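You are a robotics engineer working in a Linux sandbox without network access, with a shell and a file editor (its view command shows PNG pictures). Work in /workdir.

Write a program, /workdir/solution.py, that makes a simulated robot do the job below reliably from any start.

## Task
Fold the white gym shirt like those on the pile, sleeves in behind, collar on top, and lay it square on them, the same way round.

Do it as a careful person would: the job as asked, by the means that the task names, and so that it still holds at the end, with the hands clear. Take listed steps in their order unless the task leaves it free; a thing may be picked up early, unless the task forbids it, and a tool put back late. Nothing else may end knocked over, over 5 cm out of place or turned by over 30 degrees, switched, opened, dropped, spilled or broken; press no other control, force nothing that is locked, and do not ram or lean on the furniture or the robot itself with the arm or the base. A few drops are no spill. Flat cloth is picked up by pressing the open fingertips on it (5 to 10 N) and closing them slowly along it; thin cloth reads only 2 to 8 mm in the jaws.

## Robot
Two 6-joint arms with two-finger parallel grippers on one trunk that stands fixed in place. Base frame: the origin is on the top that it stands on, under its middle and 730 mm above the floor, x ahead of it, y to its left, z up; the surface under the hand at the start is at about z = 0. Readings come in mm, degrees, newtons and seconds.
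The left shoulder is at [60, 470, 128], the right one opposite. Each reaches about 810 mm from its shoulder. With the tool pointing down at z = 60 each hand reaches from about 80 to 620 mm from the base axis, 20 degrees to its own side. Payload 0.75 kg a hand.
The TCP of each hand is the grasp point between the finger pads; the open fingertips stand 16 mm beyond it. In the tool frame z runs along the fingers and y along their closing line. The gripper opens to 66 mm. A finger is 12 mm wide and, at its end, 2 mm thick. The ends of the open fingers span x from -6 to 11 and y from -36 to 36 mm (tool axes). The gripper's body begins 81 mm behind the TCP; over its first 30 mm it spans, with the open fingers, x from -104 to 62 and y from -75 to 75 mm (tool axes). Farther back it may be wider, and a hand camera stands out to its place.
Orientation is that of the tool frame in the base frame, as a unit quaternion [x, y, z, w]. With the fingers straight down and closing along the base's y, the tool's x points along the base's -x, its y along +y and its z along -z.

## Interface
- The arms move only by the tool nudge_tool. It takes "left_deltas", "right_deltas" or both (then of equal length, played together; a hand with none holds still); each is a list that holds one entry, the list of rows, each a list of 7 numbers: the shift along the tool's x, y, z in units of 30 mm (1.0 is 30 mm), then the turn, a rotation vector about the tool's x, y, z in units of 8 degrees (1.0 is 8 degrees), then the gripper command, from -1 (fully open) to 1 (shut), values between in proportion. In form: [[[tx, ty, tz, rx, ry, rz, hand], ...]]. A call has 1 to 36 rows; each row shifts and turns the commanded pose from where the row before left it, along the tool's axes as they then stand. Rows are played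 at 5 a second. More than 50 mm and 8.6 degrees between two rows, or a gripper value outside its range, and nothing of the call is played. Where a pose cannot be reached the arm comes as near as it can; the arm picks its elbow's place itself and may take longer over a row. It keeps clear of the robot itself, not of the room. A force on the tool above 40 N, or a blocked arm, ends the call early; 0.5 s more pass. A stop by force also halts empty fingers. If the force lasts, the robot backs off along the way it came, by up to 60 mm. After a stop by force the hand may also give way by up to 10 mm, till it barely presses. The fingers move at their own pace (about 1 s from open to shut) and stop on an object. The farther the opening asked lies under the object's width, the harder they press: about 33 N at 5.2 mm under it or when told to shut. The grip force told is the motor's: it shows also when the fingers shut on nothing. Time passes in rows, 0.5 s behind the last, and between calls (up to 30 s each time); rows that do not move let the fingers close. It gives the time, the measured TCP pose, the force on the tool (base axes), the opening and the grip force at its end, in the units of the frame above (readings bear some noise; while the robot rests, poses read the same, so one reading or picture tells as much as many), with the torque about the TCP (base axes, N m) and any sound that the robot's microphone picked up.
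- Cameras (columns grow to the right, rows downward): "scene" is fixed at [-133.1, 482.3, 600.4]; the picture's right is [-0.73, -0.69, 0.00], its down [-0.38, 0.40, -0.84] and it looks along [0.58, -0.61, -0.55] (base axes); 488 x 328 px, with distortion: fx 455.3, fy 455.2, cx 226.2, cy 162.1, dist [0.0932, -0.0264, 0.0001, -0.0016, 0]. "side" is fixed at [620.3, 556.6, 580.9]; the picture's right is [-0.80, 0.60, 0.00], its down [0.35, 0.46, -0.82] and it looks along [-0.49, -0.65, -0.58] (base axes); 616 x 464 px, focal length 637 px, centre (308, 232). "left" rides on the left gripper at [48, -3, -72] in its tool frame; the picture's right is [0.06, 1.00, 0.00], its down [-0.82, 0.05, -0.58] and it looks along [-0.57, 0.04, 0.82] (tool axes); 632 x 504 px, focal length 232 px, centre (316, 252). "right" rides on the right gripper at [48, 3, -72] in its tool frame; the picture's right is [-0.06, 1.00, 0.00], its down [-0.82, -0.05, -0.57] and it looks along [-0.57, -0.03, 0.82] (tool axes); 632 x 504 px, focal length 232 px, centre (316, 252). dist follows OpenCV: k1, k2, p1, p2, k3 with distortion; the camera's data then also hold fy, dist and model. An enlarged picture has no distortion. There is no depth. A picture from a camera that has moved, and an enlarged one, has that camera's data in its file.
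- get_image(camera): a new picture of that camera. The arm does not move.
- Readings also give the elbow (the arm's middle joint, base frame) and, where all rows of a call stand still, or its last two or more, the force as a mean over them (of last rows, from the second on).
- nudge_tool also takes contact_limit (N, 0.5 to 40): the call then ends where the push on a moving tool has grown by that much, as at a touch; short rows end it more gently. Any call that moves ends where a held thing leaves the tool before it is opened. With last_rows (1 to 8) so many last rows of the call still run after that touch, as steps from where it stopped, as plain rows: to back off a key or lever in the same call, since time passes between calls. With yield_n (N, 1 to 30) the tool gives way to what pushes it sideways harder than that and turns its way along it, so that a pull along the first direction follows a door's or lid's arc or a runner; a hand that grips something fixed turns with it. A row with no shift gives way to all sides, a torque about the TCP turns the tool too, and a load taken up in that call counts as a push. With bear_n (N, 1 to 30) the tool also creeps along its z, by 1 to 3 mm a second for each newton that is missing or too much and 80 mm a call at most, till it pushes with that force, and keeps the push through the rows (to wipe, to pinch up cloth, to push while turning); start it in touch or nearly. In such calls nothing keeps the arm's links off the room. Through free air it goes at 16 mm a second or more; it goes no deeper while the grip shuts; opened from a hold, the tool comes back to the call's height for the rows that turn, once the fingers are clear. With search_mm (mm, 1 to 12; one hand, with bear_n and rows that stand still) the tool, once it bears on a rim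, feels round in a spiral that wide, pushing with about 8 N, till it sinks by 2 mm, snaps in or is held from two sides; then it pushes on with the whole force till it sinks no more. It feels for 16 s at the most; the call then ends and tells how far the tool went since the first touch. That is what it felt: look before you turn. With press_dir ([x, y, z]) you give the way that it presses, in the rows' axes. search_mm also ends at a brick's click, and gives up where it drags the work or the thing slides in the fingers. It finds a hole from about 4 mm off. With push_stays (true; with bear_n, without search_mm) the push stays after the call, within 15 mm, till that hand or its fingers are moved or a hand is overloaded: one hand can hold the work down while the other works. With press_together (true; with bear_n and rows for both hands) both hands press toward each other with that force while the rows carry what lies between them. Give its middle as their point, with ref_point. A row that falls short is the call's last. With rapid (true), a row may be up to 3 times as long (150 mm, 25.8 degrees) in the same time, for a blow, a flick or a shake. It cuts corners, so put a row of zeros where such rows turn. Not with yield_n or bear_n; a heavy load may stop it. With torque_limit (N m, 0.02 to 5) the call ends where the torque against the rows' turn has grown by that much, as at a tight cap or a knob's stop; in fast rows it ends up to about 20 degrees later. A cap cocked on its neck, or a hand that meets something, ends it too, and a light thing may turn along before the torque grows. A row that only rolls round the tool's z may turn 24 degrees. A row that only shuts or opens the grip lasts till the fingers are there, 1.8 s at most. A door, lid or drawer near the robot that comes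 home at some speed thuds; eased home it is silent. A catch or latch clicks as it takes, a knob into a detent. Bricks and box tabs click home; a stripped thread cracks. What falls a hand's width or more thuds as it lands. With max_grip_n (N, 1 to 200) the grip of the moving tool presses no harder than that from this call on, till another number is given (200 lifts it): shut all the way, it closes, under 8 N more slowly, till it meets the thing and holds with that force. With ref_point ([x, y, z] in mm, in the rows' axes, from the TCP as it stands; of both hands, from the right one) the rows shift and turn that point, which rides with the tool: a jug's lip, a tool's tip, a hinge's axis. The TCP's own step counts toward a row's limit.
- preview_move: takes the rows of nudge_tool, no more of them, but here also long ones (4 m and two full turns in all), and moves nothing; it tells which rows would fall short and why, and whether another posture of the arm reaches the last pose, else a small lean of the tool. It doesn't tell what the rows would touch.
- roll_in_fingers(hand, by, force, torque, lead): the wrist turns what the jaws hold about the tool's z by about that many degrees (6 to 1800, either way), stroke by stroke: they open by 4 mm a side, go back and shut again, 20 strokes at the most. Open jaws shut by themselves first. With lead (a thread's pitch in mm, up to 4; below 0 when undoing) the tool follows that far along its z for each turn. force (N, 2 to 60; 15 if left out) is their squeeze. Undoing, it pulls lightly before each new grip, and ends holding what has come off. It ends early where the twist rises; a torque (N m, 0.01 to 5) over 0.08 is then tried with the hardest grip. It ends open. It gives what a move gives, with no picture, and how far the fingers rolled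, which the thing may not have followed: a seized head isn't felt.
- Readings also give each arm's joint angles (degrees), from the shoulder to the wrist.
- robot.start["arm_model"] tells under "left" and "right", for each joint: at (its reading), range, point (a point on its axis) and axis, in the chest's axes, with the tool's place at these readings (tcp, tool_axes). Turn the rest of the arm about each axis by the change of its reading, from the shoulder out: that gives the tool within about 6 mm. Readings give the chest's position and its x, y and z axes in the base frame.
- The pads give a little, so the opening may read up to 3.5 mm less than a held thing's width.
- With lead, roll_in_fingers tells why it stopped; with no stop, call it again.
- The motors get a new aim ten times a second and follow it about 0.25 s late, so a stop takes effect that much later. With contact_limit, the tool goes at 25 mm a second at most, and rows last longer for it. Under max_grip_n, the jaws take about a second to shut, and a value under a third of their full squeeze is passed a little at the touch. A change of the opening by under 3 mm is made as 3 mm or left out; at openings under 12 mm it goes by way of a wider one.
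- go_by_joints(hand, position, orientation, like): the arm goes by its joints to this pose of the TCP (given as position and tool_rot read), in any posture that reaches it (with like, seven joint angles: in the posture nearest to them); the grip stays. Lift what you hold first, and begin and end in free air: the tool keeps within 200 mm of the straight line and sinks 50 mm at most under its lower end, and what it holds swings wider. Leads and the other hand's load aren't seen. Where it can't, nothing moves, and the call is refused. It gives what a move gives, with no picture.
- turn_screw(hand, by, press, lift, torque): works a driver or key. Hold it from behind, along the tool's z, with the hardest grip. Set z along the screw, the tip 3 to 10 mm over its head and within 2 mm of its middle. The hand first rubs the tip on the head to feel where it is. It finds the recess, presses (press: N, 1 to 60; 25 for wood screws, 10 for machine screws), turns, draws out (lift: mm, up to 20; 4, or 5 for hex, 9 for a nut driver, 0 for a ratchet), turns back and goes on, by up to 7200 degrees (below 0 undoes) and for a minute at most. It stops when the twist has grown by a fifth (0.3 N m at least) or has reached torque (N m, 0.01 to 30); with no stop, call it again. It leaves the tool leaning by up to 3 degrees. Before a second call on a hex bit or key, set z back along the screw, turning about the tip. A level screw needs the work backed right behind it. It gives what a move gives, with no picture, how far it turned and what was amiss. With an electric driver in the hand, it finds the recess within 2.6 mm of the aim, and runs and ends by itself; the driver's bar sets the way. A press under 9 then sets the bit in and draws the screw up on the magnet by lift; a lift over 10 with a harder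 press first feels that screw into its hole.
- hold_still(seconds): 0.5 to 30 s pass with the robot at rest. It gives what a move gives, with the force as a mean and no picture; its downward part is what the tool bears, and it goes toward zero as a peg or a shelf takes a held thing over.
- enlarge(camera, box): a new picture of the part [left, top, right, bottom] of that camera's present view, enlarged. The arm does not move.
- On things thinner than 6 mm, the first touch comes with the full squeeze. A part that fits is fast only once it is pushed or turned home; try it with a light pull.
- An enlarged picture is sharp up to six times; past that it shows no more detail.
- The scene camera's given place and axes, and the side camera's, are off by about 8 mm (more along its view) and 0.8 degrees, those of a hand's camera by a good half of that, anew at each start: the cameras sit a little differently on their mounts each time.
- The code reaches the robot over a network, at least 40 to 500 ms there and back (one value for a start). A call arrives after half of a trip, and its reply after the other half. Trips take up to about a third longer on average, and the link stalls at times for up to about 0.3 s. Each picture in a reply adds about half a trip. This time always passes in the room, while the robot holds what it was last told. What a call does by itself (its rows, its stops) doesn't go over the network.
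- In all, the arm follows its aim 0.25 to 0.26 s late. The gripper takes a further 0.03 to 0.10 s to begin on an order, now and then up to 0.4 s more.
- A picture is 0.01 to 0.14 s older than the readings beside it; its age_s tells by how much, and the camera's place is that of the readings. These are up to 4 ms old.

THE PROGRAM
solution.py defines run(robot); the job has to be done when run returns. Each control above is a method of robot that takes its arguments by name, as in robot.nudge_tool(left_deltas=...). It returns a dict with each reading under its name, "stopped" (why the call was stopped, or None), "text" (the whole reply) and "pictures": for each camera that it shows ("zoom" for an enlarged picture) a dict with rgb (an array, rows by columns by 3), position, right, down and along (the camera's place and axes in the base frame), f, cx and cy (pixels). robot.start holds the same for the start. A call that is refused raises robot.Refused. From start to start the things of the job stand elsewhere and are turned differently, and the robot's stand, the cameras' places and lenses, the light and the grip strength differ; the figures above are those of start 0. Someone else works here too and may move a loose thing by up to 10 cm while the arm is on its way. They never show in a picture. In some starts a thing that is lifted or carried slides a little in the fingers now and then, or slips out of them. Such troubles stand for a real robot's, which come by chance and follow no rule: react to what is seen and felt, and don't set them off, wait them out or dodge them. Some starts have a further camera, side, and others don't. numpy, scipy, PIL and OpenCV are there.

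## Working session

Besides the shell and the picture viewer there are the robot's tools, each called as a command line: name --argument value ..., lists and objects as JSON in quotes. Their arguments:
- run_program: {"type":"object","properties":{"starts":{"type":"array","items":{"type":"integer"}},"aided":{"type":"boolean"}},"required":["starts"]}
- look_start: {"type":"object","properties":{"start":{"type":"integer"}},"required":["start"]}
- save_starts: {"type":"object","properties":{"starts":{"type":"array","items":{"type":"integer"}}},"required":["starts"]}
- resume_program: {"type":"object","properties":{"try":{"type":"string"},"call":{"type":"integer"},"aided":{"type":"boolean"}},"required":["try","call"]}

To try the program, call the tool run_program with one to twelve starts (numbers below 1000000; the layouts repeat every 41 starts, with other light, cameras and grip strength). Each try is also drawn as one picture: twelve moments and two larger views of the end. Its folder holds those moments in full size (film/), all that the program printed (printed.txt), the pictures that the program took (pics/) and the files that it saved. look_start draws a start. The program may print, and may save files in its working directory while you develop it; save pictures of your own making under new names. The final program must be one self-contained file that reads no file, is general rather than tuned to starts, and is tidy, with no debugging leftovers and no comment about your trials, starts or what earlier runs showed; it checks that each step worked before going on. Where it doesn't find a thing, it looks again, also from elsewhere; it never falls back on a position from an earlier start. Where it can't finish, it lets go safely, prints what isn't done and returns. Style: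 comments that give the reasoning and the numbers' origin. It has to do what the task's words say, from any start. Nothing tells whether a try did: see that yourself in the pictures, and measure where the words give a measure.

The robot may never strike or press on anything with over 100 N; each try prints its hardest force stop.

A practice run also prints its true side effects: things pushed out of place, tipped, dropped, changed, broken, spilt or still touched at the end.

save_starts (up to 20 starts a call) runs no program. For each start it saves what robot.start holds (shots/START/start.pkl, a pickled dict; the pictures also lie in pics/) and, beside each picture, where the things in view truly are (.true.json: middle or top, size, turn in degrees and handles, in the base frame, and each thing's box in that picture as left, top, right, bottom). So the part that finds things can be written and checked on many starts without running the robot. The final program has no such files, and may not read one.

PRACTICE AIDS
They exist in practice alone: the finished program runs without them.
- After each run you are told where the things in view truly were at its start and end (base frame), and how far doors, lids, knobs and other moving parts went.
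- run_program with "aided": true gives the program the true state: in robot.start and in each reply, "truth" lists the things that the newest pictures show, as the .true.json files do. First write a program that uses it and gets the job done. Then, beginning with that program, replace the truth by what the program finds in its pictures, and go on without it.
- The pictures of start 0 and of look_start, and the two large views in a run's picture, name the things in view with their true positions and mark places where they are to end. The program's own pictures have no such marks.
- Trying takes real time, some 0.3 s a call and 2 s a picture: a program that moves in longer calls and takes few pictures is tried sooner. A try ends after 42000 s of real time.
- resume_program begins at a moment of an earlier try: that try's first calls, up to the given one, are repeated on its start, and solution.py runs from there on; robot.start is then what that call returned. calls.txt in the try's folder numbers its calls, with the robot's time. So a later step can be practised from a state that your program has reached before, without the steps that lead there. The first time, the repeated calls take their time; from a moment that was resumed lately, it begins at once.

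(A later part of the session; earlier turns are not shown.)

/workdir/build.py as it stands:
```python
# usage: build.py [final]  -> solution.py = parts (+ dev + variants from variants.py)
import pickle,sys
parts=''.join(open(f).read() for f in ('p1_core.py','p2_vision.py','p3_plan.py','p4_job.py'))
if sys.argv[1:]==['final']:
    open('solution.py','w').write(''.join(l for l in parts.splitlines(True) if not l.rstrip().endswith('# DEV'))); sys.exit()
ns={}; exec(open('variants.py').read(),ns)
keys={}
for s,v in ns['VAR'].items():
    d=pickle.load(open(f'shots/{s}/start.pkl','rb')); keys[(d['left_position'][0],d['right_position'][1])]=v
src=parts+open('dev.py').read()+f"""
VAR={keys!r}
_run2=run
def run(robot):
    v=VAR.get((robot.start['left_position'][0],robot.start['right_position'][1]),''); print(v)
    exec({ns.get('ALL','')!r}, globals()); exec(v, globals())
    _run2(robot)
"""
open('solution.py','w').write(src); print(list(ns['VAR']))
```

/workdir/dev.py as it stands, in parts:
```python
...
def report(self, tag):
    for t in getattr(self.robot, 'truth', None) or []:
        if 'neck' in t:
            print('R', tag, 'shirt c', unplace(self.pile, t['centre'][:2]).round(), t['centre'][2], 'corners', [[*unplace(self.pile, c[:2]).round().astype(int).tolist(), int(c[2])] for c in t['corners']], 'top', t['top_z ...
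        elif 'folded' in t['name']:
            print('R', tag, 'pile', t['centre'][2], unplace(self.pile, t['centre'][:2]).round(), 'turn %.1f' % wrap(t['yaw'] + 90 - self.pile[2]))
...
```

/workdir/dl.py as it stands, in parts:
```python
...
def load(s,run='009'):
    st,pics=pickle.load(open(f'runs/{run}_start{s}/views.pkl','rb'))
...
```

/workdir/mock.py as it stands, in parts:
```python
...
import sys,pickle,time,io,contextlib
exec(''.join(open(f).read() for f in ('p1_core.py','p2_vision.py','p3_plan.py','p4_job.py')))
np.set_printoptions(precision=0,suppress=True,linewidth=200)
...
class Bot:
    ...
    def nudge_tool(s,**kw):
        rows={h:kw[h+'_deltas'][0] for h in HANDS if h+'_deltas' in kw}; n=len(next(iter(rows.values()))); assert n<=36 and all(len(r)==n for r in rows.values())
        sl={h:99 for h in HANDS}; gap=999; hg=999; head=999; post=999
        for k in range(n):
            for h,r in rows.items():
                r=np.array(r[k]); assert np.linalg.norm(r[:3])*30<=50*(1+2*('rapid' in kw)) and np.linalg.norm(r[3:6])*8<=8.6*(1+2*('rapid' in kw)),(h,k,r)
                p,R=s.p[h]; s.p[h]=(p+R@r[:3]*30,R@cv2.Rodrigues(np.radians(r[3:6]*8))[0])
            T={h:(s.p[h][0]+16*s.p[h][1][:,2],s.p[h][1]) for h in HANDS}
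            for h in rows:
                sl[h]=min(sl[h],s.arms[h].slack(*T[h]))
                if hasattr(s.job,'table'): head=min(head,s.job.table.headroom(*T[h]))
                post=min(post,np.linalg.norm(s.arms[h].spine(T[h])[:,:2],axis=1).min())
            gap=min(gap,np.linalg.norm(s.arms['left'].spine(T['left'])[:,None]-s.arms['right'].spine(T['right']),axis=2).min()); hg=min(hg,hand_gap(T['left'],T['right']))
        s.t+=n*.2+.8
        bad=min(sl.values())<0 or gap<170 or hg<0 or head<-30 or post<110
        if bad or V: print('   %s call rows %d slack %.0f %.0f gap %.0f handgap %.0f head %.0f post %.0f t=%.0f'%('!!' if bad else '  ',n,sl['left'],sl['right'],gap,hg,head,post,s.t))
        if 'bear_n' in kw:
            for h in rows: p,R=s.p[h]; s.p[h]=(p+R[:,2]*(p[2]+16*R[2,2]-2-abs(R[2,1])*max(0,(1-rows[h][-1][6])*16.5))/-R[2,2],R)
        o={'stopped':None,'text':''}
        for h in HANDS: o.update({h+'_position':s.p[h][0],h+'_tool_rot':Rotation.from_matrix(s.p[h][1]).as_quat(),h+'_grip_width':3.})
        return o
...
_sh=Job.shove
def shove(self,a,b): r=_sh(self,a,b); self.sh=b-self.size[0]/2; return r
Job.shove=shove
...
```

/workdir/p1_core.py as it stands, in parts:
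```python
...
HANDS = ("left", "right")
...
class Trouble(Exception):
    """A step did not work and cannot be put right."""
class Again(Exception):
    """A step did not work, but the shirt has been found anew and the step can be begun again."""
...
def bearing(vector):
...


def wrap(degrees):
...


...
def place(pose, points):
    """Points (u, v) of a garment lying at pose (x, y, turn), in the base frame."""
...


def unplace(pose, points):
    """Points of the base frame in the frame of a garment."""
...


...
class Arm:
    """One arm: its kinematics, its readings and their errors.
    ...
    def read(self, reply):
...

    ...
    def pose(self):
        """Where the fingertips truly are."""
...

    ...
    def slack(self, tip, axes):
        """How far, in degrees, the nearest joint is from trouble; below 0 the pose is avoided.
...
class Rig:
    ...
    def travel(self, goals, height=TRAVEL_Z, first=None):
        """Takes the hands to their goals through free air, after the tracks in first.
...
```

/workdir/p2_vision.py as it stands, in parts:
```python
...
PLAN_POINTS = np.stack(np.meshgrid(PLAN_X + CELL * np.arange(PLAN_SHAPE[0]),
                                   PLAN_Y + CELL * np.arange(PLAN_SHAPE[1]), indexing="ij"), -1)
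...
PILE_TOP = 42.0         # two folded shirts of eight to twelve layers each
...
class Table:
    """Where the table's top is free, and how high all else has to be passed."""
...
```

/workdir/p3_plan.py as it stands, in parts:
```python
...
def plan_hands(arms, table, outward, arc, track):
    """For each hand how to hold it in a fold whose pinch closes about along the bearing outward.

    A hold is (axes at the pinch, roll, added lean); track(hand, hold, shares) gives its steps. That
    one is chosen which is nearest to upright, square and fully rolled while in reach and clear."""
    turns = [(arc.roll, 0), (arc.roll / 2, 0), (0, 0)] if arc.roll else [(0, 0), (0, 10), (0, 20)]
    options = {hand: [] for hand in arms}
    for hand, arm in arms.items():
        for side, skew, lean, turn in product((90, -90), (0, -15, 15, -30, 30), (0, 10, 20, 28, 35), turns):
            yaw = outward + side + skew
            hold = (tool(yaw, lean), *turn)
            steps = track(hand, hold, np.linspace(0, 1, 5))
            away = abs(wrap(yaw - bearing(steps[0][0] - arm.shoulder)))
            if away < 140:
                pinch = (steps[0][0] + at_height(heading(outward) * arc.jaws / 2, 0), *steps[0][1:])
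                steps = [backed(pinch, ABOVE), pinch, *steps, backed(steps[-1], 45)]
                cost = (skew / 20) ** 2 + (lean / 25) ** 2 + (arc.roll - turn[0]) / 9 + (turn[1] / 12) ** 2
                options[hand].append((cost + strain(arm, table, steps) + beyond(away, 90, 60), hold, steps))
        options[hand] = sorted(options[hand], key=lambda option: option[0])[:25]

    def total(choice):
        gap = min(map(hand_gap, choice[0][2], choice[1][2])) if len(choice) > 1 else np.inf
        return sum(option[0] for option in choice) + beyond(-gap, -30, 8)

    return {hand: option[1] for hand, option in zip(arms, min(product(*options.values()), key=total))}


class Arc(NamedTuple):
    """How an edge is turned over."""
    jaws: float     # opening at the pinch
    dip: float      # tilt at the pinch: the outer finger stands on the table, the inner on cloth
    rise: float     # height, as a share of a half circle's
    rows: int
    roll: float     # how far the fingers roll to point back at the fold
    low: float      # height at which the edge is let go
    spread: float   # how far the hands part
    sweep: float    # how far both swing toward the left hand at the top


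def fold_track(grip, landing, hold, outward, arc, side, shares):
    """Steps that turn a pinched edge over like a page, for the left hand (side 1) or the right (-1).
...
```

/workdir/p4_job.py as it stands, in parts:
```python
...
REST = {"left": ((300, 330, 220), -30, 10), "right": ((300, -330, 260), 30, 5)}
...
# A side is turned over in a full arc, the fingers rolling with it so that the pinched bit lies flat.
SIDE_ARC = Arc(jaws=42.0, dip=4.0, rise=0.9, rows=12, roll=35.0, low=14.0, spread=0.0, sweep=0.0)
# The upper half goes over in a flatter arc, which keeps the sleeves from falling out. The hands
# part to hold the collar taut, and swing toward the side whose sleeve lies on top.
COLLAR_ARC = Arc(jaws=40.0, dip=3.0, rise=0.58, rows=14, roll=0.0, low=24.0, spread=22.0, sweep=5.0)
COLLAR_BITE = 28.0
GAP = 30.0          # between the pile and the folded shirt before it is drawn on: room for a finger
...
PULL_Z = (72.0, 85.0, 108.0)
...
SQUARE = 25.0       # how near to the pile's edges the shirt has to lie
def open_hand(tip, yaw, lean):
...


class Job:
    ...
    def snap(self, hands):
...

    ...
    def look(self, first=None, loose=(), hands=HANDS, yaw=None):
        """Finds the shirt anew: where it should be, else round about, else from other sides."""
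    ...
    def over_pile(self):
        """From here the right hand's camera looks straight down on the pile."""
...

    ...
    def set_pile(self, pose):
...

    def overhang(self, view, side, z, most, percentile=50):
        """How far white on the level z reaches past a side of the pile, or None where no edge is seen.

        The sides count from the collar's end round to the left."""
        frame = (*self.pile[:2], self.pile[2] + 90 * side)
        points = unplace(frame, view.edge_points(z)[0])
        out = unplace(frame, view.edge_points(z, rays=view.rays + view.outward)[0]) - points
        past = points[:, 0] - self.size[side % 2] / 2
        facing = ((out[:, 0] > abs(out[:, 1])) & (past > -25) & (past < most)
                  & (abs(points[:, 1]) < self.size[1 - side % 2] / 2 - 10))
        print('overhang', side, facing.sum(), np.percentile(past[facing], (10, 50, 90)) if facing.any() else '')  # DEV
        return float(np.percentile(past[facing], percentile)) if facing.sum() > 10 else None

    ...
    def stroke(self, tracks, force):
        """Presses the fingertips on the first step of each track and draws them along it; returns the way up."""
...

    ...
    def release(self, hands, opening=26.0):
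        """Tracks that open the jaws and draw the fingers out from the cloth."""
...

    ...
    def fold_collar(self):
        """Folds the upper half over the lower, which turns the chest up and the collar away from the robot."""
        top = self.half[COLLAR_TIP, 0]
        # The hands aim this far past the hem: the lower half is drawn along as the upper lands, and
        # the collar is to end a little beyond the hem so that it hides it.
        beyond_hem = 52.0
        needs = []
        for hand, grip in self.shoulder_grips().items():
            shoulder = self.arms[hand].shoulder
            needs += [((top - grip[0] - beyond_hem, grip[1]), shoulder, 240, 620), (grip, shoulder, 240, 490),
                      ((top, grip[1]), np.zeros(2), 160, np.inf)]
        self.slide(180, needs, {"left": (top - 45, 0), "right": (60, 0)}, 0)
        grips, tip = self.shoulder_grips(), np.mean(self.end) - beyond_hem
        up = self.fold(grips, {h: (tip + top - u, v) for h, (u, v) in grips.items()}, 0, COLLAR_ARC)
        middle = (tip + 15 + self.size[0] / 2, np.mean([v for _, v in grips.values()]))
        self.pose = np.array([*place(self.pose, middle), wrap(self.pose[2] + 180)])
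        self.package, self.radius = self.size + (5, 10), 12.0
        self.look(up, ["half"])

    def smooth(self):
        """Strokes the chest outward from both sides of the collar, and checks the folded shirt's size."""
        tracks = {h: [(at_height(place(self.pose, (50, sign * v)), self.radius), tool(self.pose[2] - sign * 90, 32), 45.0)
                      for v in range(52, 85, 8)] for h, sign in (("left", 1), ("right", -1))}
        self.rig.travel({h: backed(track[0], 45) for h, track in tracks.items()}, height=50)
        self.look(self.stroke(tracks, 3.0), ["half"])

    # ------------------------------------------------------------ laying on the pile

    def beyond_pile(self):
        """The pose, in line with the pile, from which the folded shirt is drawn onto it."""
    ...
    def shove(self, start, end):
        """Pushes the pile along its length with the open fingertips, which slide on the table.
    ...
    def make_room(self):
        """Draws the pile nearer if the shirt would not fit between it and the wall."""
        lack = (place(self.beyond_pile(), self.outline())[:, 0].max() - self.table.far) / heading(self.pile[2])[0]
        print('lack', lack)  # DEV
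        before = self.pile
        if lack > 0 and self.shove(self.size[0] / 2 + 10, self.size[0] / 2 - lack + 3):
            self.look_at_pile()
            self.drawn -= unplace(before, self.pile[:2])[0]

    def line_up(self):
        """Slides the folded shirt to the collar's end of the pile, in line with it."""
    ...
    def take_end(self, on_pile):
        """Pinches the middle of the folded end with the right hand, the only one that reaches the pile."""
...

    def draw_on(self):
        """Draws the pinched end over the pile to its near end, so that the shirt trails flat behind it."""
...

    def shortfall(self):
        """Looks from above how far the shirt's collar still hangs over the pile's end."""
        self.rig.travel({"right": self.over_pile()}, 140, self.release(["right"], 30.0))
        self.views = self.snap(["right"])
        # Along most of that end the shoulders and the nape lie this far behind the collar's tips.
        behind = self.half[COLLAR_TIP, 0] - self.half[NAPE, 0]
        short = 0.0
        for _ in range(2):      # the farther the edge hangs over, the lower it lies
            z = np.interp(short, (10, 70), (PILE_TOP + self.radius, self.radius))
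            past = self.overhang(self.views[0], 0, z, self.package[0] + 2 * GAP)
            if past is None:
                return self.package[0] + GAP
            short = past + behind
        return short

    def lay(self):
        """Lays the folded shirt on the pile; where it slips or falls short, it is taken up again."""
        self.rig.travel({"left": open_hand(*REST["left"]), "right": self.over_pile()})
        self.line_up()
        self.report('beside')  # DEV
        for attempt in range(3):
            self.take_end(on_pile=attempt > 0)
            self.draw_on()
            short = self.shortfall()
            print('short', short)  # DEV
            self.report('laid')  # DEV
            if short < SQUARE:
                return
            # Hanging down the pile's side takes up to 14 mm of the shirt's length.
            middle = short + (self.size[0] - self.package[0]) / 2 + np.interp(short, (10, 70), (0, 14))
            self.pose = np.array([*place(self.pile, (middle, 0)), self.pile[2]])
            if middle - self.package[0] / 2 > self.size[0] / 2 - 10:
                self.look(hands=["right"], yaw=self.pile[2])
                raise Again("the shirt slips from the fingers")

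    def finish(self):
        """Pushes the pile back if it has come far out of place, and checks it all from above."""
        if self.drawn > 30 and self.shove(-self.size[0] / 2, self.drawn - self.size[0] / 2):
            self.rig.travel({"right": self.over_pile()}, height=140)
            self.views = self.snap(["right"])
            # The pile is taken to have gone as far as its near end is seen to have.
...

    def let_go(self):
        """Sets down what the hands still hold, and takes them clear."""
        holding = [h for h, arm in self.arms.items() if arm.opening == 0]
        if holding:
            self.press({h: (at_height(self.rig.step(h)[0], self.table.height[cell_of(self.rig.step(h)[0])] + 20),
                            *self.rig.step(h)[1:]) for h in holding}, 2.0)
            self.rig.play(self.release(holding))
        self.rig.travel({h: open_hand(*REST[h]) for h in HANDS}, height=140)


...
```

```bash
cd /workdir; python3 - <<'E'
s=open('p4_job.py').read()
s=s.replace("(past > -25) & (past < most)","(past > -60) & (past < most)")
a=s.index('    def shortfall'); b=s.index('    def let_go')
s=s[:a]+'''    def shortfall(self):
        """Looks from above how far the shirt's collar still hangs over the pile's end."""
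        short = 0.0
        self.views = self.snap(["right"])
        for _ in range(2):      # the farther the edge hangs over, the lower it lies
            z = np.interp(short, (10, 70), (PILE_TOP + self.radius, self.radius))
            short = self.overhang(self.views[0], 0, z, self.package[0] + GAP, 90) or 0.0
        return short

    def lay(self):
        """Lays the folded shirt on the pile; where it slips or falls short, it is taken up again."""
        self.rig.travel({"left": open_hand(*REST["left"]), "right": self.over_pile()})
        self.line_up()
        self.report('beside')  # DEV
        for attempt in range(3):
            self.take_end(on_pile=attempt > 0)
            self.draw_on()
            up = self.release(["right"], 30.0)
            if unplace(self.pile, self.arms["right"].pose[0][:2])[0] > self.size[0] / 2 - 10:
                self.look(up, hands=["right"], yaw=self.pile[2])
                raise Again("the shirt slips from the fingers")
            self.rig.travel({"right": self.over_pile()}, 140, up)
            short = self.shortfall()
            print('short', short)  # DEV
            self.report('laid')  # DEV
            if short < SQUARE - 5:
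                return
            # Hanging down the pile's side takes up to 14 mm of the shirt's length.
            middle = short + (self.size[0] - self.package[0]) / 2 + np.interp(short, (10, 70), (0, 14))
            self.pose = np.array([*place(self.pile, (middle, 0)), self.pile[2]])

    def finish(self):
        """Pushes the pile back if it has come far out of place, and checks it all from above."""
        if self.drawn > 30 and self.shove(-self.size[0] / 2, self.drawn - self.size[0] / 2):
            self.rig.travel({"right": self.over_pile()}, height=140)
            self.views = self.snap(["right"])
            # The pile is taken to have gone as far as its near end is seen to have.
            back = -(self.overhang(self.views[0], 2, PILE_TOP, 70) or -self.drawn)
            self.set_pile(np.array([*place(self.pile, (back, 0)), self.pile[2]]))
        seen = [self.overhang(self.views[0], side, PILE_TOP + self.radius, 150, 90) for side in range(4)]
        seen = [past for past in seen if past is not None]
        if len(seen) < 3:
            raise Trouble("its edges are not seen")
        if max(seen) > SQUARE:
            raise Trouble(f"it reaches {max(seen):.0f} mm past an edge of the pile")

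'''+s[b:]
s=s.replace('''        self.look(self.stroke(tracks, 3.0), ["half"])
''','''        self.look(self.stroke(tracks, 3.0), ["half"])
        # The pile's size is that of its outline, some 8 mm less than the shirts' own.
        if np.abs(self.package - self.size - 8).max() > 1.5 * SQUARE:
            raise Trouble("it has come out at {:.0f} x {:.0f} mm".format(*self.package))
''')
open('p4_job.py','w').write(s)
m=open('mock.py').read()
m=m.replace("if hasattr(s.job,'table')","if s.job.table is not None")
open('mock.py','w').write(m)
E
python3 mock.py 1,20,24,34 2>&1 | grep -v room | cut -c1-200
```

```text
== 1
slide [189.  -0.  10.] -> [ 340. -112.   90.] {'left': array([375., 130.]), 'right': array([ 35., -10.])} 21
fold left [568. 218.   2.] [315. 218.  14.] yaw -74 lean 19 roll 35 +0 slack -0 head 23
fold right [474. -94.   2.] [389. -94.  14.] yaw 89 lean 11 roll 35 +0 slack 16 head 43
PINCH {'left': 3.0, 'right': 3.0}
   !! call rows 2 slack -0 16 gap 370 handgap 166 head 23 post 298 t=45
fold left [112. 218.   2.] [365. 218.  14.] yaw 90 lean 4 roll 35 +0 slack 23 head 50
fold right [206. -94.   2.] [291. -94.  14.] yaw -90 lean 4 roll 35 +0 slack 26 head 50
PINCH {'left': 3.0, 'right': 3.0}
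slide [ 340. -112.   90.] -> [572.   0. 180.] {'left': array([405.,   0.]), 'right': array([75.,  0.])} 23
fold right [166. -75.   2.] [580. -86.  24.] yaw -119 lean 30 roll 0 +0 slack 4 head 38
fold left [166.  75.   2.] [580.  86.  24.] yaw 104 lean 21 roll 0 +10 slack 11 head 51
PINCH {'right': 3.0, 'left': 3.0}
lack 21.970740293601715
shove 120.23771693287527 91.26697663927357 20 -1
beside [-35. 364.] -15.45330775575917
lack 2.999999999999975
shove 120.23771693287527 110.2377169328753 20 -1
beside [  1. -15.] 3.0
lack 2.999999999999975
shove 120.23771693287527 110.2377169328753 20 -1
beside [-0.  1.] -3.0
PINCH {'right': 3.0}
nearest -105.73771693287527 0 0
short -10.0
The shirt lies folded on the pile.
cpu 2.4 sim 204
== 20
slide [113.  72.  -2.] -> [ 340. -112.   90.] {'left': array([375., 130.]), 'right': array([ 45., -40.])} 24
fold left [567. 218.   2.] [317. 218.  14.] yaw -74 lean 19 roll 35 +0 slack -1 head 23
fold right [472. -94.   2.] [392. -94.  14.] yaw 89 lean 11 roll 35 +0 slack 15 head 43
PINCH {'left': 3.0, 'right': 3.0}
   !! call rows 10 slack -0 19 gap 369 handgap 161 head 72 post 319 t=45
   !! call rows 2 slack -1 15 gap 370 handgap 167 head 23 post 300 t=46
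fold left [113. 218.   2.] [363. 218.  14.] yaw 90 lean 4 roll 35 +0 slack 23 head 50
fold right [208. -94.   2.] [288. -94.  14.] yaw -90 lean 4 roll 35 +0 slack 26 head 50
PINCH {'left': 3.0, 'right': 3.0}
slide [ 340. -112.   90.] -> [572.   0. 180.] {'left': array([405.,   0.]), 'right': array([75.,  0.])} 23
fold right [165. -76.   2.] [580. -87.  24.] yaw -119 lean 30 roll 0 +0 slack 4 head 38
fold left [165.  76.   2.] [580.  87.  24.] yaw 104 lean 21 roll 0 +10 slack 11 head 51
PINCH {'right': 3.0, 'left': 3.0}
lack -159.04282516214369
beside [ 39. 327.] -11.0
lack -159.04282516214369
beside [ -2. -13.] 3.0
PINCH {'right': 3.0}
nearest -106.0 -12 24
short -10.0
The shirt lies folded on the pile.
cpu 2.2 sim 148
== 24
slide [123. 162. -13.] -> [ 340. -112.   90.] {'left': array([375., 130.]), 'right': array([ 65., -50.])} 26
fold left [567. 218.   2.] [315. 218.  14.] yaw -74 lean 19 roll 35 +0 slack -1 head 23
fold right [472. -94.   2.] [391. -94.  14.] yaw 89 lean 11 roll 35 +0 slack 16 head 43
PINCH {'left': 3.0, 'right': 3.0}
   !! call rows 2 slack -1 16 gap 370 handgap 167 head 23 post 299 t=47
fold left [113. 218.   2.] [365. 218.  14.] yaw 90 lean 4 roll 35 +0 slack 23 head 50
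fold right [208. -94.   2.] [289. -94.  14.] yaw -90 lean 4 roll 35 +0 slack 26 head 50
PINCH {'left': 3.0, 'right': 3.0}
slide [ 340. -112.   90.] -> [572.   0. 180.] {'left': array([405.,   0.]), 'right': array([75.,  0.])} 23
fold right [165. -75.   2.] [580. -86.  24.] yaw -119 lean 30 roll 0 +0 slack 4 head 38
fold left [165.  75.   2.] [580.  86.  24.] yaw 104 lean 21 roll 0 +10 slack 11 head 51
PINCH {'right': 3.0, 'left': 3.0}
lack 5.1539008159935
shove 122.01304979245916 109.85914897646566 10 1
beside [-255.  316.] 12.244274991270544
lack 2.999999999999927
shove 122.01304979245916 112.01304979245923 10 1
beside [ 10. -13.] -3.0
PINCH {'right': 3.0}
nearest -107.51304979245916 0 0
short -10.0
The shirt lies folded on the pile.
cpu 2.3 sim 176
== 34
   !! call rows 10 slack 18 -1 gap 404 handgap 250 head 999 post 321 t=3
slide [146. 133.  -2.] -> [340. -48.  85.] {'left': array([375., 120.]), 'right': array([ 35., -60.])} 22
fold left [595. 261.   2.] [347. 283.  14.] yaw -73 lean 27 roll 18 +0 slack 5 head 39
fold right [473. -42.   2.] [395. -35.  14.] yaw 89 lean 20 roll 18 +0 slack 18 head 22
PINCH {'left': 3.0, 'right': 3.0}
fold left [142. 301.   2.] [390. 279.  14.] yaw -104 lean 12 roll 35 +0 slack 14 head 21
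fold right [210. -19.   2.] [288. -25.  14.] yaw -90 lean 4 roll 35 +0 slack 16 head 36
PINCH {'left': 3.0, 'right': 3.0}
slide [340. -48.  85.] -> [588.  32. 175.] {'left': array([405.,   0.]), 'right': array([75.,  0.])} 23
fold right [177.  -9.   2.] [587. -56.  24.] yaw -89 lean 20 roll 0 +20 slack 8 head 10
fold left [190. 144.   2.] [603. 119.  24.] yaw 104 lean 21 roll 0 +10 slack 6 head 51
PINCH {'right': 3.0, 'left': 3.0}
   !! call rows 3 slack 8 -1 gap 221 handgap 41 head 53 post 430 t=107
   !! call rows 5 slack 8 -1 gap 221 handgap 41 head 53 post 430 t=108
lack -247.60622319151275
beside [107.  79.] -27.19730340804449
lack -247.60622319151275
beside [-4. -3.] 3.0
PINCH {'right': 3.0}
nearest -105.6871787960928 0 0
short -10.0
The shirt lies folded on the pile.
cpu 2.2 sim 150
```

```bash
cd /workdir; sed -i 's/self.sh=b-self.size\[0\]\/2; return r/self.sh=b-self.size[0]\/2-11; return r/' mock.py; sed -i 's/if lack > 0 and self.shove/if lack > 3 and self.shove/' p4_job.py
cat > t10.py <<'E'
import pickle,os,sys
exec(''.join(open(f).read() for f in ('p1_core.py','p2_vision.py','p3_plan.py','p4_job.py')))
np.set_printoptions(precision=0,suppress=True,linewidth=200)
st=pickle.load(open('shots/1/start.pkl','rb')); arms={h:Arm(h,st) for h in HANDS}
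t=Table.__new__(Table); t.fixed=np.where(np.linalg.norm(PLAN_POINTS,axis=2)<55,600.,0); t.set_pile(None)
for pose in ((572,0,180),(560,0,180),(590,0,180),(572,15,180),(572,-15,180),(572,0,176),(572,0,184)):
  for dip in (0,3):
    arc=COLLAR_ARC._replace(dip=dip); grips={'right':np.array([407,76.]),'left':np.array([407,-76.])}
    def track(hand,hold,shares): return fold_track(place(pose,grips[hand]),place(pose,(-8,grips[hand][1])),hold,pose[2],arc,1 if hand=='left' else -1,shares)
    holds=plan_hands(arms,t,pose[2],arc,track); T={h:track(h,holds[h],np.linspace(0,1,15)) for h in HANDS}
    print(pose,dip,*['%s yaw %.0f lean %.0f +%.0f slack %s'%(h,wrap(bearing(-s[0][1][:2,0])-pose[2]),np.degrees(np.arccos(-s[0][1][2,2])),holds[h][2],np.array([arms[h].slack(*q[:2]) for q in s[::2]])) for h,s in T.items()],'gap %.0f'%min(map(hand_gap,*T.values())))
E
python3 t10.py
```

```text
(572, 0, 180) 0 left yaw 90 lean 20 +20 slack [13. 19. 25. 33. 40. 35. 22. 12.] right yaw -90 lean 20 +20 slack [13. 19. 25. 33. 40. 35. 21. 12.] gap 23
(572, 0, 180) 3 left yaw 104 lean 21 +10 slack [11. 17. 24. 30. 36. 38. 25. 16.] right yaw -119 lean 30 +0 slack [ 4. 11. 18. 25. 32. 36. 27. 19.] gap 23
(560, 0, 180) 0 left yaw 90 lean 20 +10 slack [13. 21. 29. 37. 45. 35. 21. 11.] right yaw -90 lean 20 +10 slack [13. 21. 29. 37. 45. 34. 20. 11.] gap 23
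(560, 0, 180) 3 left yaw 89 lean 20 +10 slack [11. 19. 27. 36. 43. 36. 21. 11.] right yaw -89 lean 20 +10 slack [11. 19. 27. 36. 43. 35. 20. 11.] gap 23
(590, 0, 180) 0 left yaw 105 lean 20 +10 slack [12. 19. 26. 33. 39. 35. 19.  8.] right yaw -90 lean 28 +20 slack [ 5. 12. 21. 30. 38. 32. 18.  8.] gap 34
(590, 0, 180) 3 left yaw 104 lean 21 +10 slack [11. 18. 24. 31. 38. 35. 20.  8.] right yaw -119 lean 30 +0 slack [ 3. 10. 18. 26. 33. 36. 24. 15.] gap 23
(572, 15, 180) 0 left yaw 90 lean 20 +10 slack [12. 21. 30. 38. 46. 35. 19.  8.] right yaw -120 lean 28 +0 slack [ 4. 12. 19. 27. 34. 37. 25. 17.] gap 30
(572, 15, 180) 3 left yaw 89 lean 20 +10 slack [11. 19. 28. 37. 44. 35. 20.  8.] right yaw -119 lean 30 +0 slack [ 5. 12. 18. 26. 32. 37. 25. 17.] gap 30
(572, -15, 180) 0 left yaw 120 lean 28 +0 slack [ 4. 12. 19. 27. 33. 38. 26. 17.] right yaw -90 lean 20 +10 slack [12. 21. 30. 38. 46. 34. 18.  8.] gap 30
(572, -15, 180) 3 left yaw 119 lean 30 +0 slack [ 5. 12. 18. 25. 32. 36. 26. 17.] right yaw -89 lean 20 +10 slack [11. 19. 28. 37. 44. 34. 19.  8.] gap 30
(572, 0, 176) 0 left yaw 105 lean 20 +10 slack [10. 18. 26. 34. 40. 36. 22. 12.] right yaw -90 lean 20 +10 slack [14. 21. 29. 36. 43. 34. 20. 12.] gap 16
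(572, 0, 176) 3 left yaw 104 lean 21 +10 slack [ 8. 16. 24. 32. 38. 37. 22. 12.] right yaw -73 lean 27 +20 slack [ 8. 15. 24. 35. 45. 30. 16.  5.] gap 27
(572, 0, 184) 0 left yaw 90 lean 20 +10 slack [14. 21. 28. 36. 43. 35. 21. 12.] right yaw -105 lean 20 +10 slack [10. 18. 26. 34. 40. 35. 21. 12.] gap 16
(572, 0, 184) 3 left yaw 73 lean 27 +20 slack [ 8. 15. 24. 35. 45. 31. 17.  5.] right yaw -104 lean 21 +10 slack [ 8. 16. 24. 32. 39. 36. 21. 12.] gap 27
```

```bash
cd /workdir; python3 - <<'E'
s=open('p3_plan.py').read()
s=s.replace("cost = (skew / 20) ** 2 + (lean / 25) ** 2 + (arc.roll - turn[0]) / 9 + (turn[1] / 12) ** 2","cost = (skew / arc.skew) ** 2 + (lean / 25) ** 2 + (arc.roll - turn[0]) / 9 + (turn[1] / 14) ** 2")
s=s.replace("    rise: float ","    skew: float     # about how far the jaws may be out of square with the edge\n    rise: float ")
open('p3_plan.py','w').write(s)
s=open('p4_job.py').read()
s=s.replace("Arc(jaws=42.0, dip=4.0,","Arc(jaws=42.0, dip=4.0, skew=20.0,").replace("Arc(jaws=40.0, dip=3.0,","Arc(jaws=40.0, dip=3.0, skew=8.0,").replace("shoulder, 240, 620)","shoulder, 240, 605)")
open('p4_job.py','w').write(s)
E
python3 t10.py | grep ' 3 left'; timeout 500 python3 mock.py 2>&1 | grep -E "^==|roll 0 |!!|shove|Not|Error|180\.\]|17[05]\.\]|18[5]\.\]" | sed -E 's/fold (.).*yaw/\1/; s/slide.*-> (\[[^]]*\]).*/\1/; s/roll 0//; s/  */ /g; s/call rows//' | tr '\n' '|' | sed 's/==/\n==/g' | cut -c1-250
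```

```text
(572, 0, 180) 3 left yaw 89 lean 20 +20 slack [12. 17. 23. 31. 39. 36. 22. 12.] right yaw -89 lean 20 +20 slack [12. 17. 23. 31. 39. 35. 22. 12.] gap 23
(560, 0, 180) 3 left yaw 89 lean 20 +10 slack [11. 19. 27. 36. 43. 36. 21. 11.] right yaw -89 lean 20 +10 slack [11. 19. 27. 36. 43. 35. 20. 11.] gap 23
(590, 0, 180) 3 left yaw 89 lean 20 +20 slack [12. 18. 25. 33. 41. 33. 17.  3.] right yaw -89 lean 20 +20 slack [12. 18. 25. 33. 40. 32. 16.  3.] gap 23
(572, 15, 180) 3 left yaw 89 lean 20 +10 slack [11. 19. 28. 37. 44. 35. 20.  8.] right yaw -89 lean 20 +20 slack [13. 18. 24. 31. 38. 33. 20.  9.] gap 23
(572, -15, 180) 3 left yaw 89 lean 20 +20 slack [13. 18. 24. 31. 38. 34. 20.  9.] right yaw -89 lean 20 +10 slack [11. 19. 28. 37. 44. 34. 19.  8.] gap 23
(572, 0, 176) 3 left yaw 89 lean 20 +20 slack [11. 18. 26. 35. 43. 33. 18.  4.] right yaw -73 lean 27 +20 slack [ 8. 15. 24. 35. 45. 30. 16.  5.] gap 34
(572, 0, 184) 3 left yaw 73 lean 27 +20 slack [ 8. 15. 24. 35. 45. 31. 17.  5.] right yaw -89 lean 20 +20 slack [11. 18. 26. 35. 43. 33. 18.  4.] gap 34

== 0|[572. 0. 180.]|r -89 lean 20 +20 slack 12 head 43|l 89 lean 20 +20 slack 12 head 43|
== 1| !!  2 slack -0 16 gap 370 handgap 166 head 23 post 298 t=45|[572. 0. 180.]|r -89 lean 20 +20 slack 12 head 43|l 89 lean 20 +20 slack 12 head 43|shove 120.23771693287527 91.26697663927357 20 -1|
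== 2|[572. 0. 180.]|r -89 lean 20 +20 slack 12 head 28|l 89 lean 20 +20 slack 12 head 43|
== 3| !!  2 slack -1 16 gap 371 handgap 168 head 23 post 299 t=45|[572. 0. 180.]|r -89 lean 20 +20 slack 12 head 43|l 89 lean 20 +20 slack 12 head 43|
== 4|[572. 0. 180.]|r -89 lean 20 +20 slack 12 head 31|l 89 lean 20 +20 slack 12 head 43|
== 5| !!  10 slack -0 19 gap 369 handgap 161 head 72 post 319 t=45| !!  2 slack -1 15 gap 370 handgap 167 head 23 post 300 t=46|[572. 0. 180.]|r -89 lean 20 +20 slack 12 head 43|l 89 lean 20 +20 slack 12 head 43|
== 6| !!  10 slack -0 19 gap 369 handgap 161 head 72 post 319 t=46| !!  2 slack -1 15 gap 370 handgap 167 head 23 post 300 t=48|[572. 0. 180.]|r -89 lean 20 +20 slack 12 head 43|l 89 lean 20 +20 slack 12 head 43|shove 120.5 99.65345426852521 20 -1|
== 7| !!  10 slack -0 19 gap 369 handgap 161 head 72 post 319 t=45| !!  2 slack -1 15 gap 370 handgap 167 head 23 post 300 t=46|[572. 0. 180.]|r -89 lean 20 +20 slack 12 head 43|l 89 lean 20 +20 slack 12 head 43|
== 8| !!  10 slack -0 19 gap 369 handgap 161 head 72 post 319 t=44| !!  2 slack -1 15 gap 370 handgap 167 head 23 post 300 t=45|[572. 0. 180.]|r -89 lean 20 +20 slack 12 head 43|l 89 lean 20 +20 slack 12 head 43|
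== 9| !!  10 slack 22 -2 gap 375 handgap 211 head 999 post 274 t=3|[572. 0. 180.]|r -89 lean 20 +20 slack 12 head 43|l 89 lean 20 +20 slack 12 head 43|
== 10|[572. 0. 180.]|r -89 lean 20 +20 slack 11 head 10|l 89 lean 20 +20 slack 11 head 43|
== 11| !!  10 slack -0 19 gap 368 handgap 162 head 65 post 312 t=47| !!  2 slack -1 16 gap 369 handgap 164 head 23 post 293 t=48|[572. 0. 180.]|r -89 lean 20 +20 slack 12 head 10|l 89 lean 20 +20 slack 12 head 43|
== 12|[572. 0. 180.]|r -89 lean 20 +20 slack 12 head 10|l 89 lean 20 +20 slack 12 head 43|
== 13| !!  10 slack -0 19 gap 369 handgap 161 head 72 post 319 t=44| !!  2 slack -1 15 gap 370 handgap 167 head 23 post 300 t=46|[572. 0. 180.]|r -89 lean 20 +20 slack 12 head 43|l 89 lean 20 +20 slack 12 head 43|
== 14|[572. 0. 180.]|r -89 lean 20 +20 slack 12 head 12|l 89 lean 20 +20 slack 12 head 43|
== 15| !!  10 slack 22 -4 gap 302 handgap 144 head 999 post 320 t=3| !!  10 slack -0 19 gap 369 handgap 161 head 46 post 319 t=46| !!  2 slack -1 15 gap 370 handgap 167 head 23 post 300 t=47|[572. 0. 180.]|r -89 lean 20 +20 slack 12 head 43|l 89 lean
== 16| !!  10 slack -0 24 gap 368 handgap 160 head 47 post 350 t=45| !!  2 slack -1 24 gap 376 handgap 171 head 23 post 340 t=46|[572. 0. 180.]|r -89 lean 20 +20 slack 12 head 43|l 89 lean 20 +20 slack 12 head 43|
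== 17| !!  10 slack -0 19 gap 370 handgap 162 head 72 post 319 t=44| !!  2 slack -1 15 gap 372 handgap 168 head 23 post 300 t=46|[572. 0. 180.]|r -89 lean 20 +20 slack 12 head 10|l 89 lean 20 +20 slack 12 head 43|
== 18| !!  10 slack -0 19 gap 369 handgap 161 head 72 post 319 t=46| !!  2 slack -1 15 gap 370 handgap 167 head 23 post 300 t=47|[572. 0. 180.]|r -89 lean 20 +20 slack 12 head 43|l 89 lean 20 +20 slack 12 head 43|
== 19|[572. 0. 180.]|r -89 lean 20 +20 slack 12 head 10|l 89 lean 20 +20 slack 12 head 43|
== 20| !!  10 slack -0 19 gap 369 handgap 161 head 72 post 319 t=45| !!  2 slack -1 15 gap 370 handgap 167 head 23 post 300 t=46|[572. 0. 180.]|r -89 lean 20 +20 slack 12 head 43|l 89 lean 20 +20 slack 12 head 43|
== 21| !!  12 slack 28 22 gap 284 handgap 99 head 119 post 106 t=22| !!  3 slack 28 20 gap 342 handgap 215 head 67 post 109 t=24| !!  10 slack -0 24 gap 368 handgap 160 head 47 post 350 t=46| !!  2 slack -1 24 gap 376 handgap 171 head 23 post 340 t=4
== 22| !!  10 slack -0 19 gap 369 handgap 161 head 72 post 319 t=45| !!  2 slack -1 15 gap 370 handgap 167 head 23 post 300 t=47|[572. 0. 180.]|r -89 lean 20 +20 slack 12 head 43|l 89 lean 20 +20 slack 12 head 43|
== 23| !!  10 slack -0 19 gap 369 handgap 161 head 72 post 319 t=44| !!  2 slack -1 15 gap 370 handgap 167 head 23 post 300 t=45|[572. 0. 180.]|r -89 lean 20 +20 slack 12 head 43|l 89 lean 20 +20 slack 12 head 43|
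== 24| !!  2 slack -1 16 gap 370 handgap 167 head 23 post 299 t=47|[572. 0. 180.]|r -89 lean 20 +20 slack 12 head 43|l 89 lean 20 +20 slack 12 head 43|shove 122.01304979245916 109.85914897646566 10 1|
== 25| !!  11 slack 17 16 gap 266 handgap 77 head 127 post 108 t=21| !!  10 slack -0 19 gap 369 handgap 161 head 72 post 319 t=46| !!  2 slack -1 15 gap 370 handgap 167 head 23 post 300 t=47|[572. 0. 180.]|r -89 lean 20 +20 slack 12 head 43|l 89 lean
== 26| !!  2 slack -0 16 gap 371 handgap 168 head 23 post 297 t=46|[572. 0. 180.]|r -89 lean 20 +20 slack 12 head 43|l 89 lean 20 +20 slack 12 head 43|
== 27|[572. 0. 180.]|r -89 lean 20 +20 slack 12 head 43|l 89 lean 20 +20 slack 12 head 43|
== 28| !!  10 slack -0 24 gap 368 handgap 160 head 55 post 350 t=44| !!  2 slack -1 24 gap 376 handgap 171 head 23 post 340 t=45|[572. 0. 180.]|r -89 lean 20 +20 slack 12 head 10|l 89 lean 20 +20 slack 12 head 43|
== 29| !!  10 slack -0 19 gap 370 handgap 163 head 72 post 319 t=45| !!  2 slack -1 15 gap 372 handgap 168 head 23 post 300 t=47|[572. 0. 180.]|r -89 lean 20 +20 slack 12 head 43|l 89 lean 20 +20 slack 12 head 43|
== 30| !!  10 slack -0 19 gap 369 handgap 161 head 72 post 319 t=45| !!  2 slack -1 15 gap 370 handgap 167 head 23 post 300 t=46|[572. 0. 180.]|r -89 lean 20 +20 slack 12 head 43|l 89 lean 20 +20 slack 12 head 43|
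== 31|[572. 0. 180.]|r -89 lean 20 +20 slack 12 head 43|l 89 lean 20 +20 slack 12 head 43|
== 32|[580. 24. 180.]|r -89 lean 20 +20 slack 2 head 10|l 89 lean 20 +10 slack 6 head 52|
== 33| !!  12 slack 24 21 gap 266 handgap 82 head 121 post 109 t=22| !!  10 slack -0 19 gap 369 handgap 161 head 72 post 319 t=46| !!  2 slack -1 15 gap 370 handgap 167 head 23 post 300 t=48|[572. 0. 180.]|r -89 lean 20 +20 slack 12 head 43|l 89 lean
== 34| !!  10 slack 18 -1 gap 404 handgap 250 head 999 post 321 t=3|[580. 24. 175.]|r -73 lean 34 +20 slack -1 head -12|l 89 lean 20 +20 slack 4 head 43| !!  2 slack 4 -1 gap 321 handgap 169 head 17 post 483 t=100| !!  16 slack 1 -1 gap 284 handgap 8
== 35| !!  10 slack -0 19 gap 369 handgap 161 head 72 post 319 t=44| !!  2 slack -1 15 gap 370 handgap 167 head 23 post 300 t=45|[572. 0. 180.]|r -89 lean 20 +20 slack 12 head 43|l 89 lean 20 +20 slack 12 head 43|
== 36|[572. 0. 180.]|r -89 lean 20 +20 slack 12 head 10|l 89 lean 20 +20 slack 12 head 43|
== 37| !!  10 slack -0 24 gap 368 handgap 160 head 55 post 350 t=45| !!  2 slack -1 25 gap 376 handgap 171 head 23 post 340 t=46|[572. 0. 180.]|r -89 lean 20 +20 slack 12 head 10|l 89 lean 20 +20 slack 12 head 43|
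== 38| !!  10 slack -0 19 gap 369 handgap 161 head 72 post 319 t=45| !!  2 slack -1 15 gap 370 handgap 167 head 23 post 300 t=46|[572. 0. 180.]|r -89 lean 20 +20 slack 12 head 43|l 89 lean 20 +20 slack 12 head 43|
== 39| !!  10 slack -0 19 gap 369 handgap 161 head 72 post 319 t=44| !!  2 slack -1 15 gap 370 handgap 167 head 23 post 300 t=46|[572. 0. 180.]|r -89 lean 20 +20 slack 12 head 43|l 89 lean 20 +20 slack 12 head 43|
```

```bash
cd /workdir; sed -i 's/dip=3.0, skew=8.0/dip=3.0, skew=11.0/; s/shoulder, 240, 605)/shoulder, 240, 620)/' p4_job.py; timeout 500 python3 mock.py 0,2,10,12,14,17,19,28,32,34,36,37 2>&1 | grep -E "^==|roll 0 |!!|shove|Not|Error|180\.\]|17[05]\.\]|18[5]\.\]" | grep -v "t=4[0-9]" | sed -E 's/fold (.).*yaw/\1/; s/slide.*-> (\[[^]]*\]).*/\1/; s/roll 0//; s/  */ /g; s/call rows//' | tr '\n' '|' | sed 's/==/\n==/g' | cut -c1-250; python3 -c "
import random; random.seed(5)
print([l+41*random.randint(25,20000) for l in (1,20,27,32,34,10,24,8,36,14,29,5)])"
```

```text
== 0|[572. 0. 180.]|r -89 lean 20 +20 slack 12 head 43|l 89 lean 20 +20 slack 12 head 43|
== 2|[572. 0. 180.]|r -89 lean 20 +20 slack 12 head 28|l 89 lean 20 +20 slack 12 head 43|
== 10|[580. 0. 180.]|r -89 lean 20 +20 slack 9 head 10|l 89 lean 20 +20 slack 9 head 43|
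== 12|[572. 0. 180.]|r -89 lean 20 +20 slack 12 head 10|l 89 lean 20 +20 slack 12 head 43|
== 14|[580. 0. 180.]|r -89 lean 20 +20 slack 9 head 12|l 89 lean 20 +20 slack 9 head 43|
== 17|[572. 0. 180.]|r -89 lean 20 +20 slack 12 head 10|l 89 lean 20 +20 slack 12 head 43|
== 19|[572. 0. 180.]|r -89 lean 20 +20 slack 12 head 10|l 89 lean 20 +20 slack 12 head 43|
== 28|[572. 0. 180.]|r -89 lean 20 +20 slack 12 head 10|l 89 lean 20 +20 slack 12 head 43|
== 32|[580. 24. 180.]|r -104 lean 21 +10 slack 7 head 9|l 89 lean 20 +10 slack 6 head 52|
== 34| !!  10 slack 18 -1 gap 404 handgap 250 head 999 post 321 t=3|[588. 32. 175.]|r -89 lean 20 +20 slack 8 head 10|l 104 lean 21 +10 slack 6 head 51| !!  3 slack 8 -1 gap 221 handgap 41 head 53 post 430 t=107| !!  5 slack 8 -1 gap 221 handgap 41 h
== 36|[572. 0. 180.]|r -89 lean 20 +20 slack 12 head 10|l 89 lean 20 +20 slack 12 head 43|
== 37|[572. 0. 180.]|r -89 lean 20 +20 slack 12 head 10|l 89 lean 20 +20 slack 12 head 43|
[344196, 482713, 713140, 40007, 626596, 335595, 70708, 211732, 153130, 500501, 631224, 332269]
```

save_starts --starts '[344196,482713,713140,40007,626596,335595,70708,211732,153130,500501,631224,332269]'

```text
shots/344196: start.pkl, pics/000_scene.true.json, pics/000_right.true.json, pics/000_left.true.json, pics/000_side.true.json
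shots/482713: start.pkl, pics/000_scene.true.json, pics/000_right.true.json, pics/000_left.true.json, pics/000_side.true.json
shots/713140: start.pkl, pics/000_scene.true.json, pics/000_right.true.json, pics/000_left.true.json, pics/000_side.true.json
shots/40007: start.pkl, pics/000_scene.true.json, pics/000_right.true.json, pics/000_left.true.json, pics/000_side.true.json
shots/626596: start.pkl, pics/000_scene.true.json, pics/000_right.true.json, pics/000_left.true.json, pics/000_side.true.json
shots/335595: start.pkl, pics/000_scene.true.json, pics/000_right.true.json, pics/000_left.true.json, pics/000_side.true.json
shots/70708: start.pkl, pics/000_scene.true.json, pics/000_right.true.json, pics/000_left.true.json, pics/000_side.true.json
shots/211732: start.pkl, pics/000_scene.true.json, pics/000_right.true.json, pics/000_left.true.json, pics/000_side.true.json
shots/153130: start.pkl, pics/000_scene.true.json, pics/000_right.true.json, pics/000_left.true.json, pics/000_side.true.json
shots/500501: start.pkl, pics/000_scene.true.json, pics/000_right.true.json, pics/000_left.true.json, pics/000_side.true.json
shots/631224: start.pkl, pics/000_scene.true.json, pics/000_right.true.json, pics/000_left.true.json, pics/000_side.true.json
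shots/332269: start.pkl, pics/000_scene.true.json, pics/000_right.true.json, pics/000_left.true.json, pics/000_side.true.json
```

```bash
cd /workdir; cat > variants.py <<'E'
B="BITE=30.;"; L="PULL_MID=35.; PULL_Z=(68.,74.,106.);"
VAR={344196:"",40007:"",153130:"TEST['drop']=6",
482713:B,626596:B,500501:B+"TEST['lose']=(1,'left')",
713140:B+L,335595:B+L,631224:B+L+"TEST['only']=(1,'right')",
70708:L,211732:L,332269:L}
E
python3 build.py && python3 -m py_compile solution.py
```

```text
[344196, 40007, 153130, 482713, 626596, 500501, 713140, 335595, 631224, 70708, 211732, 332269]
```

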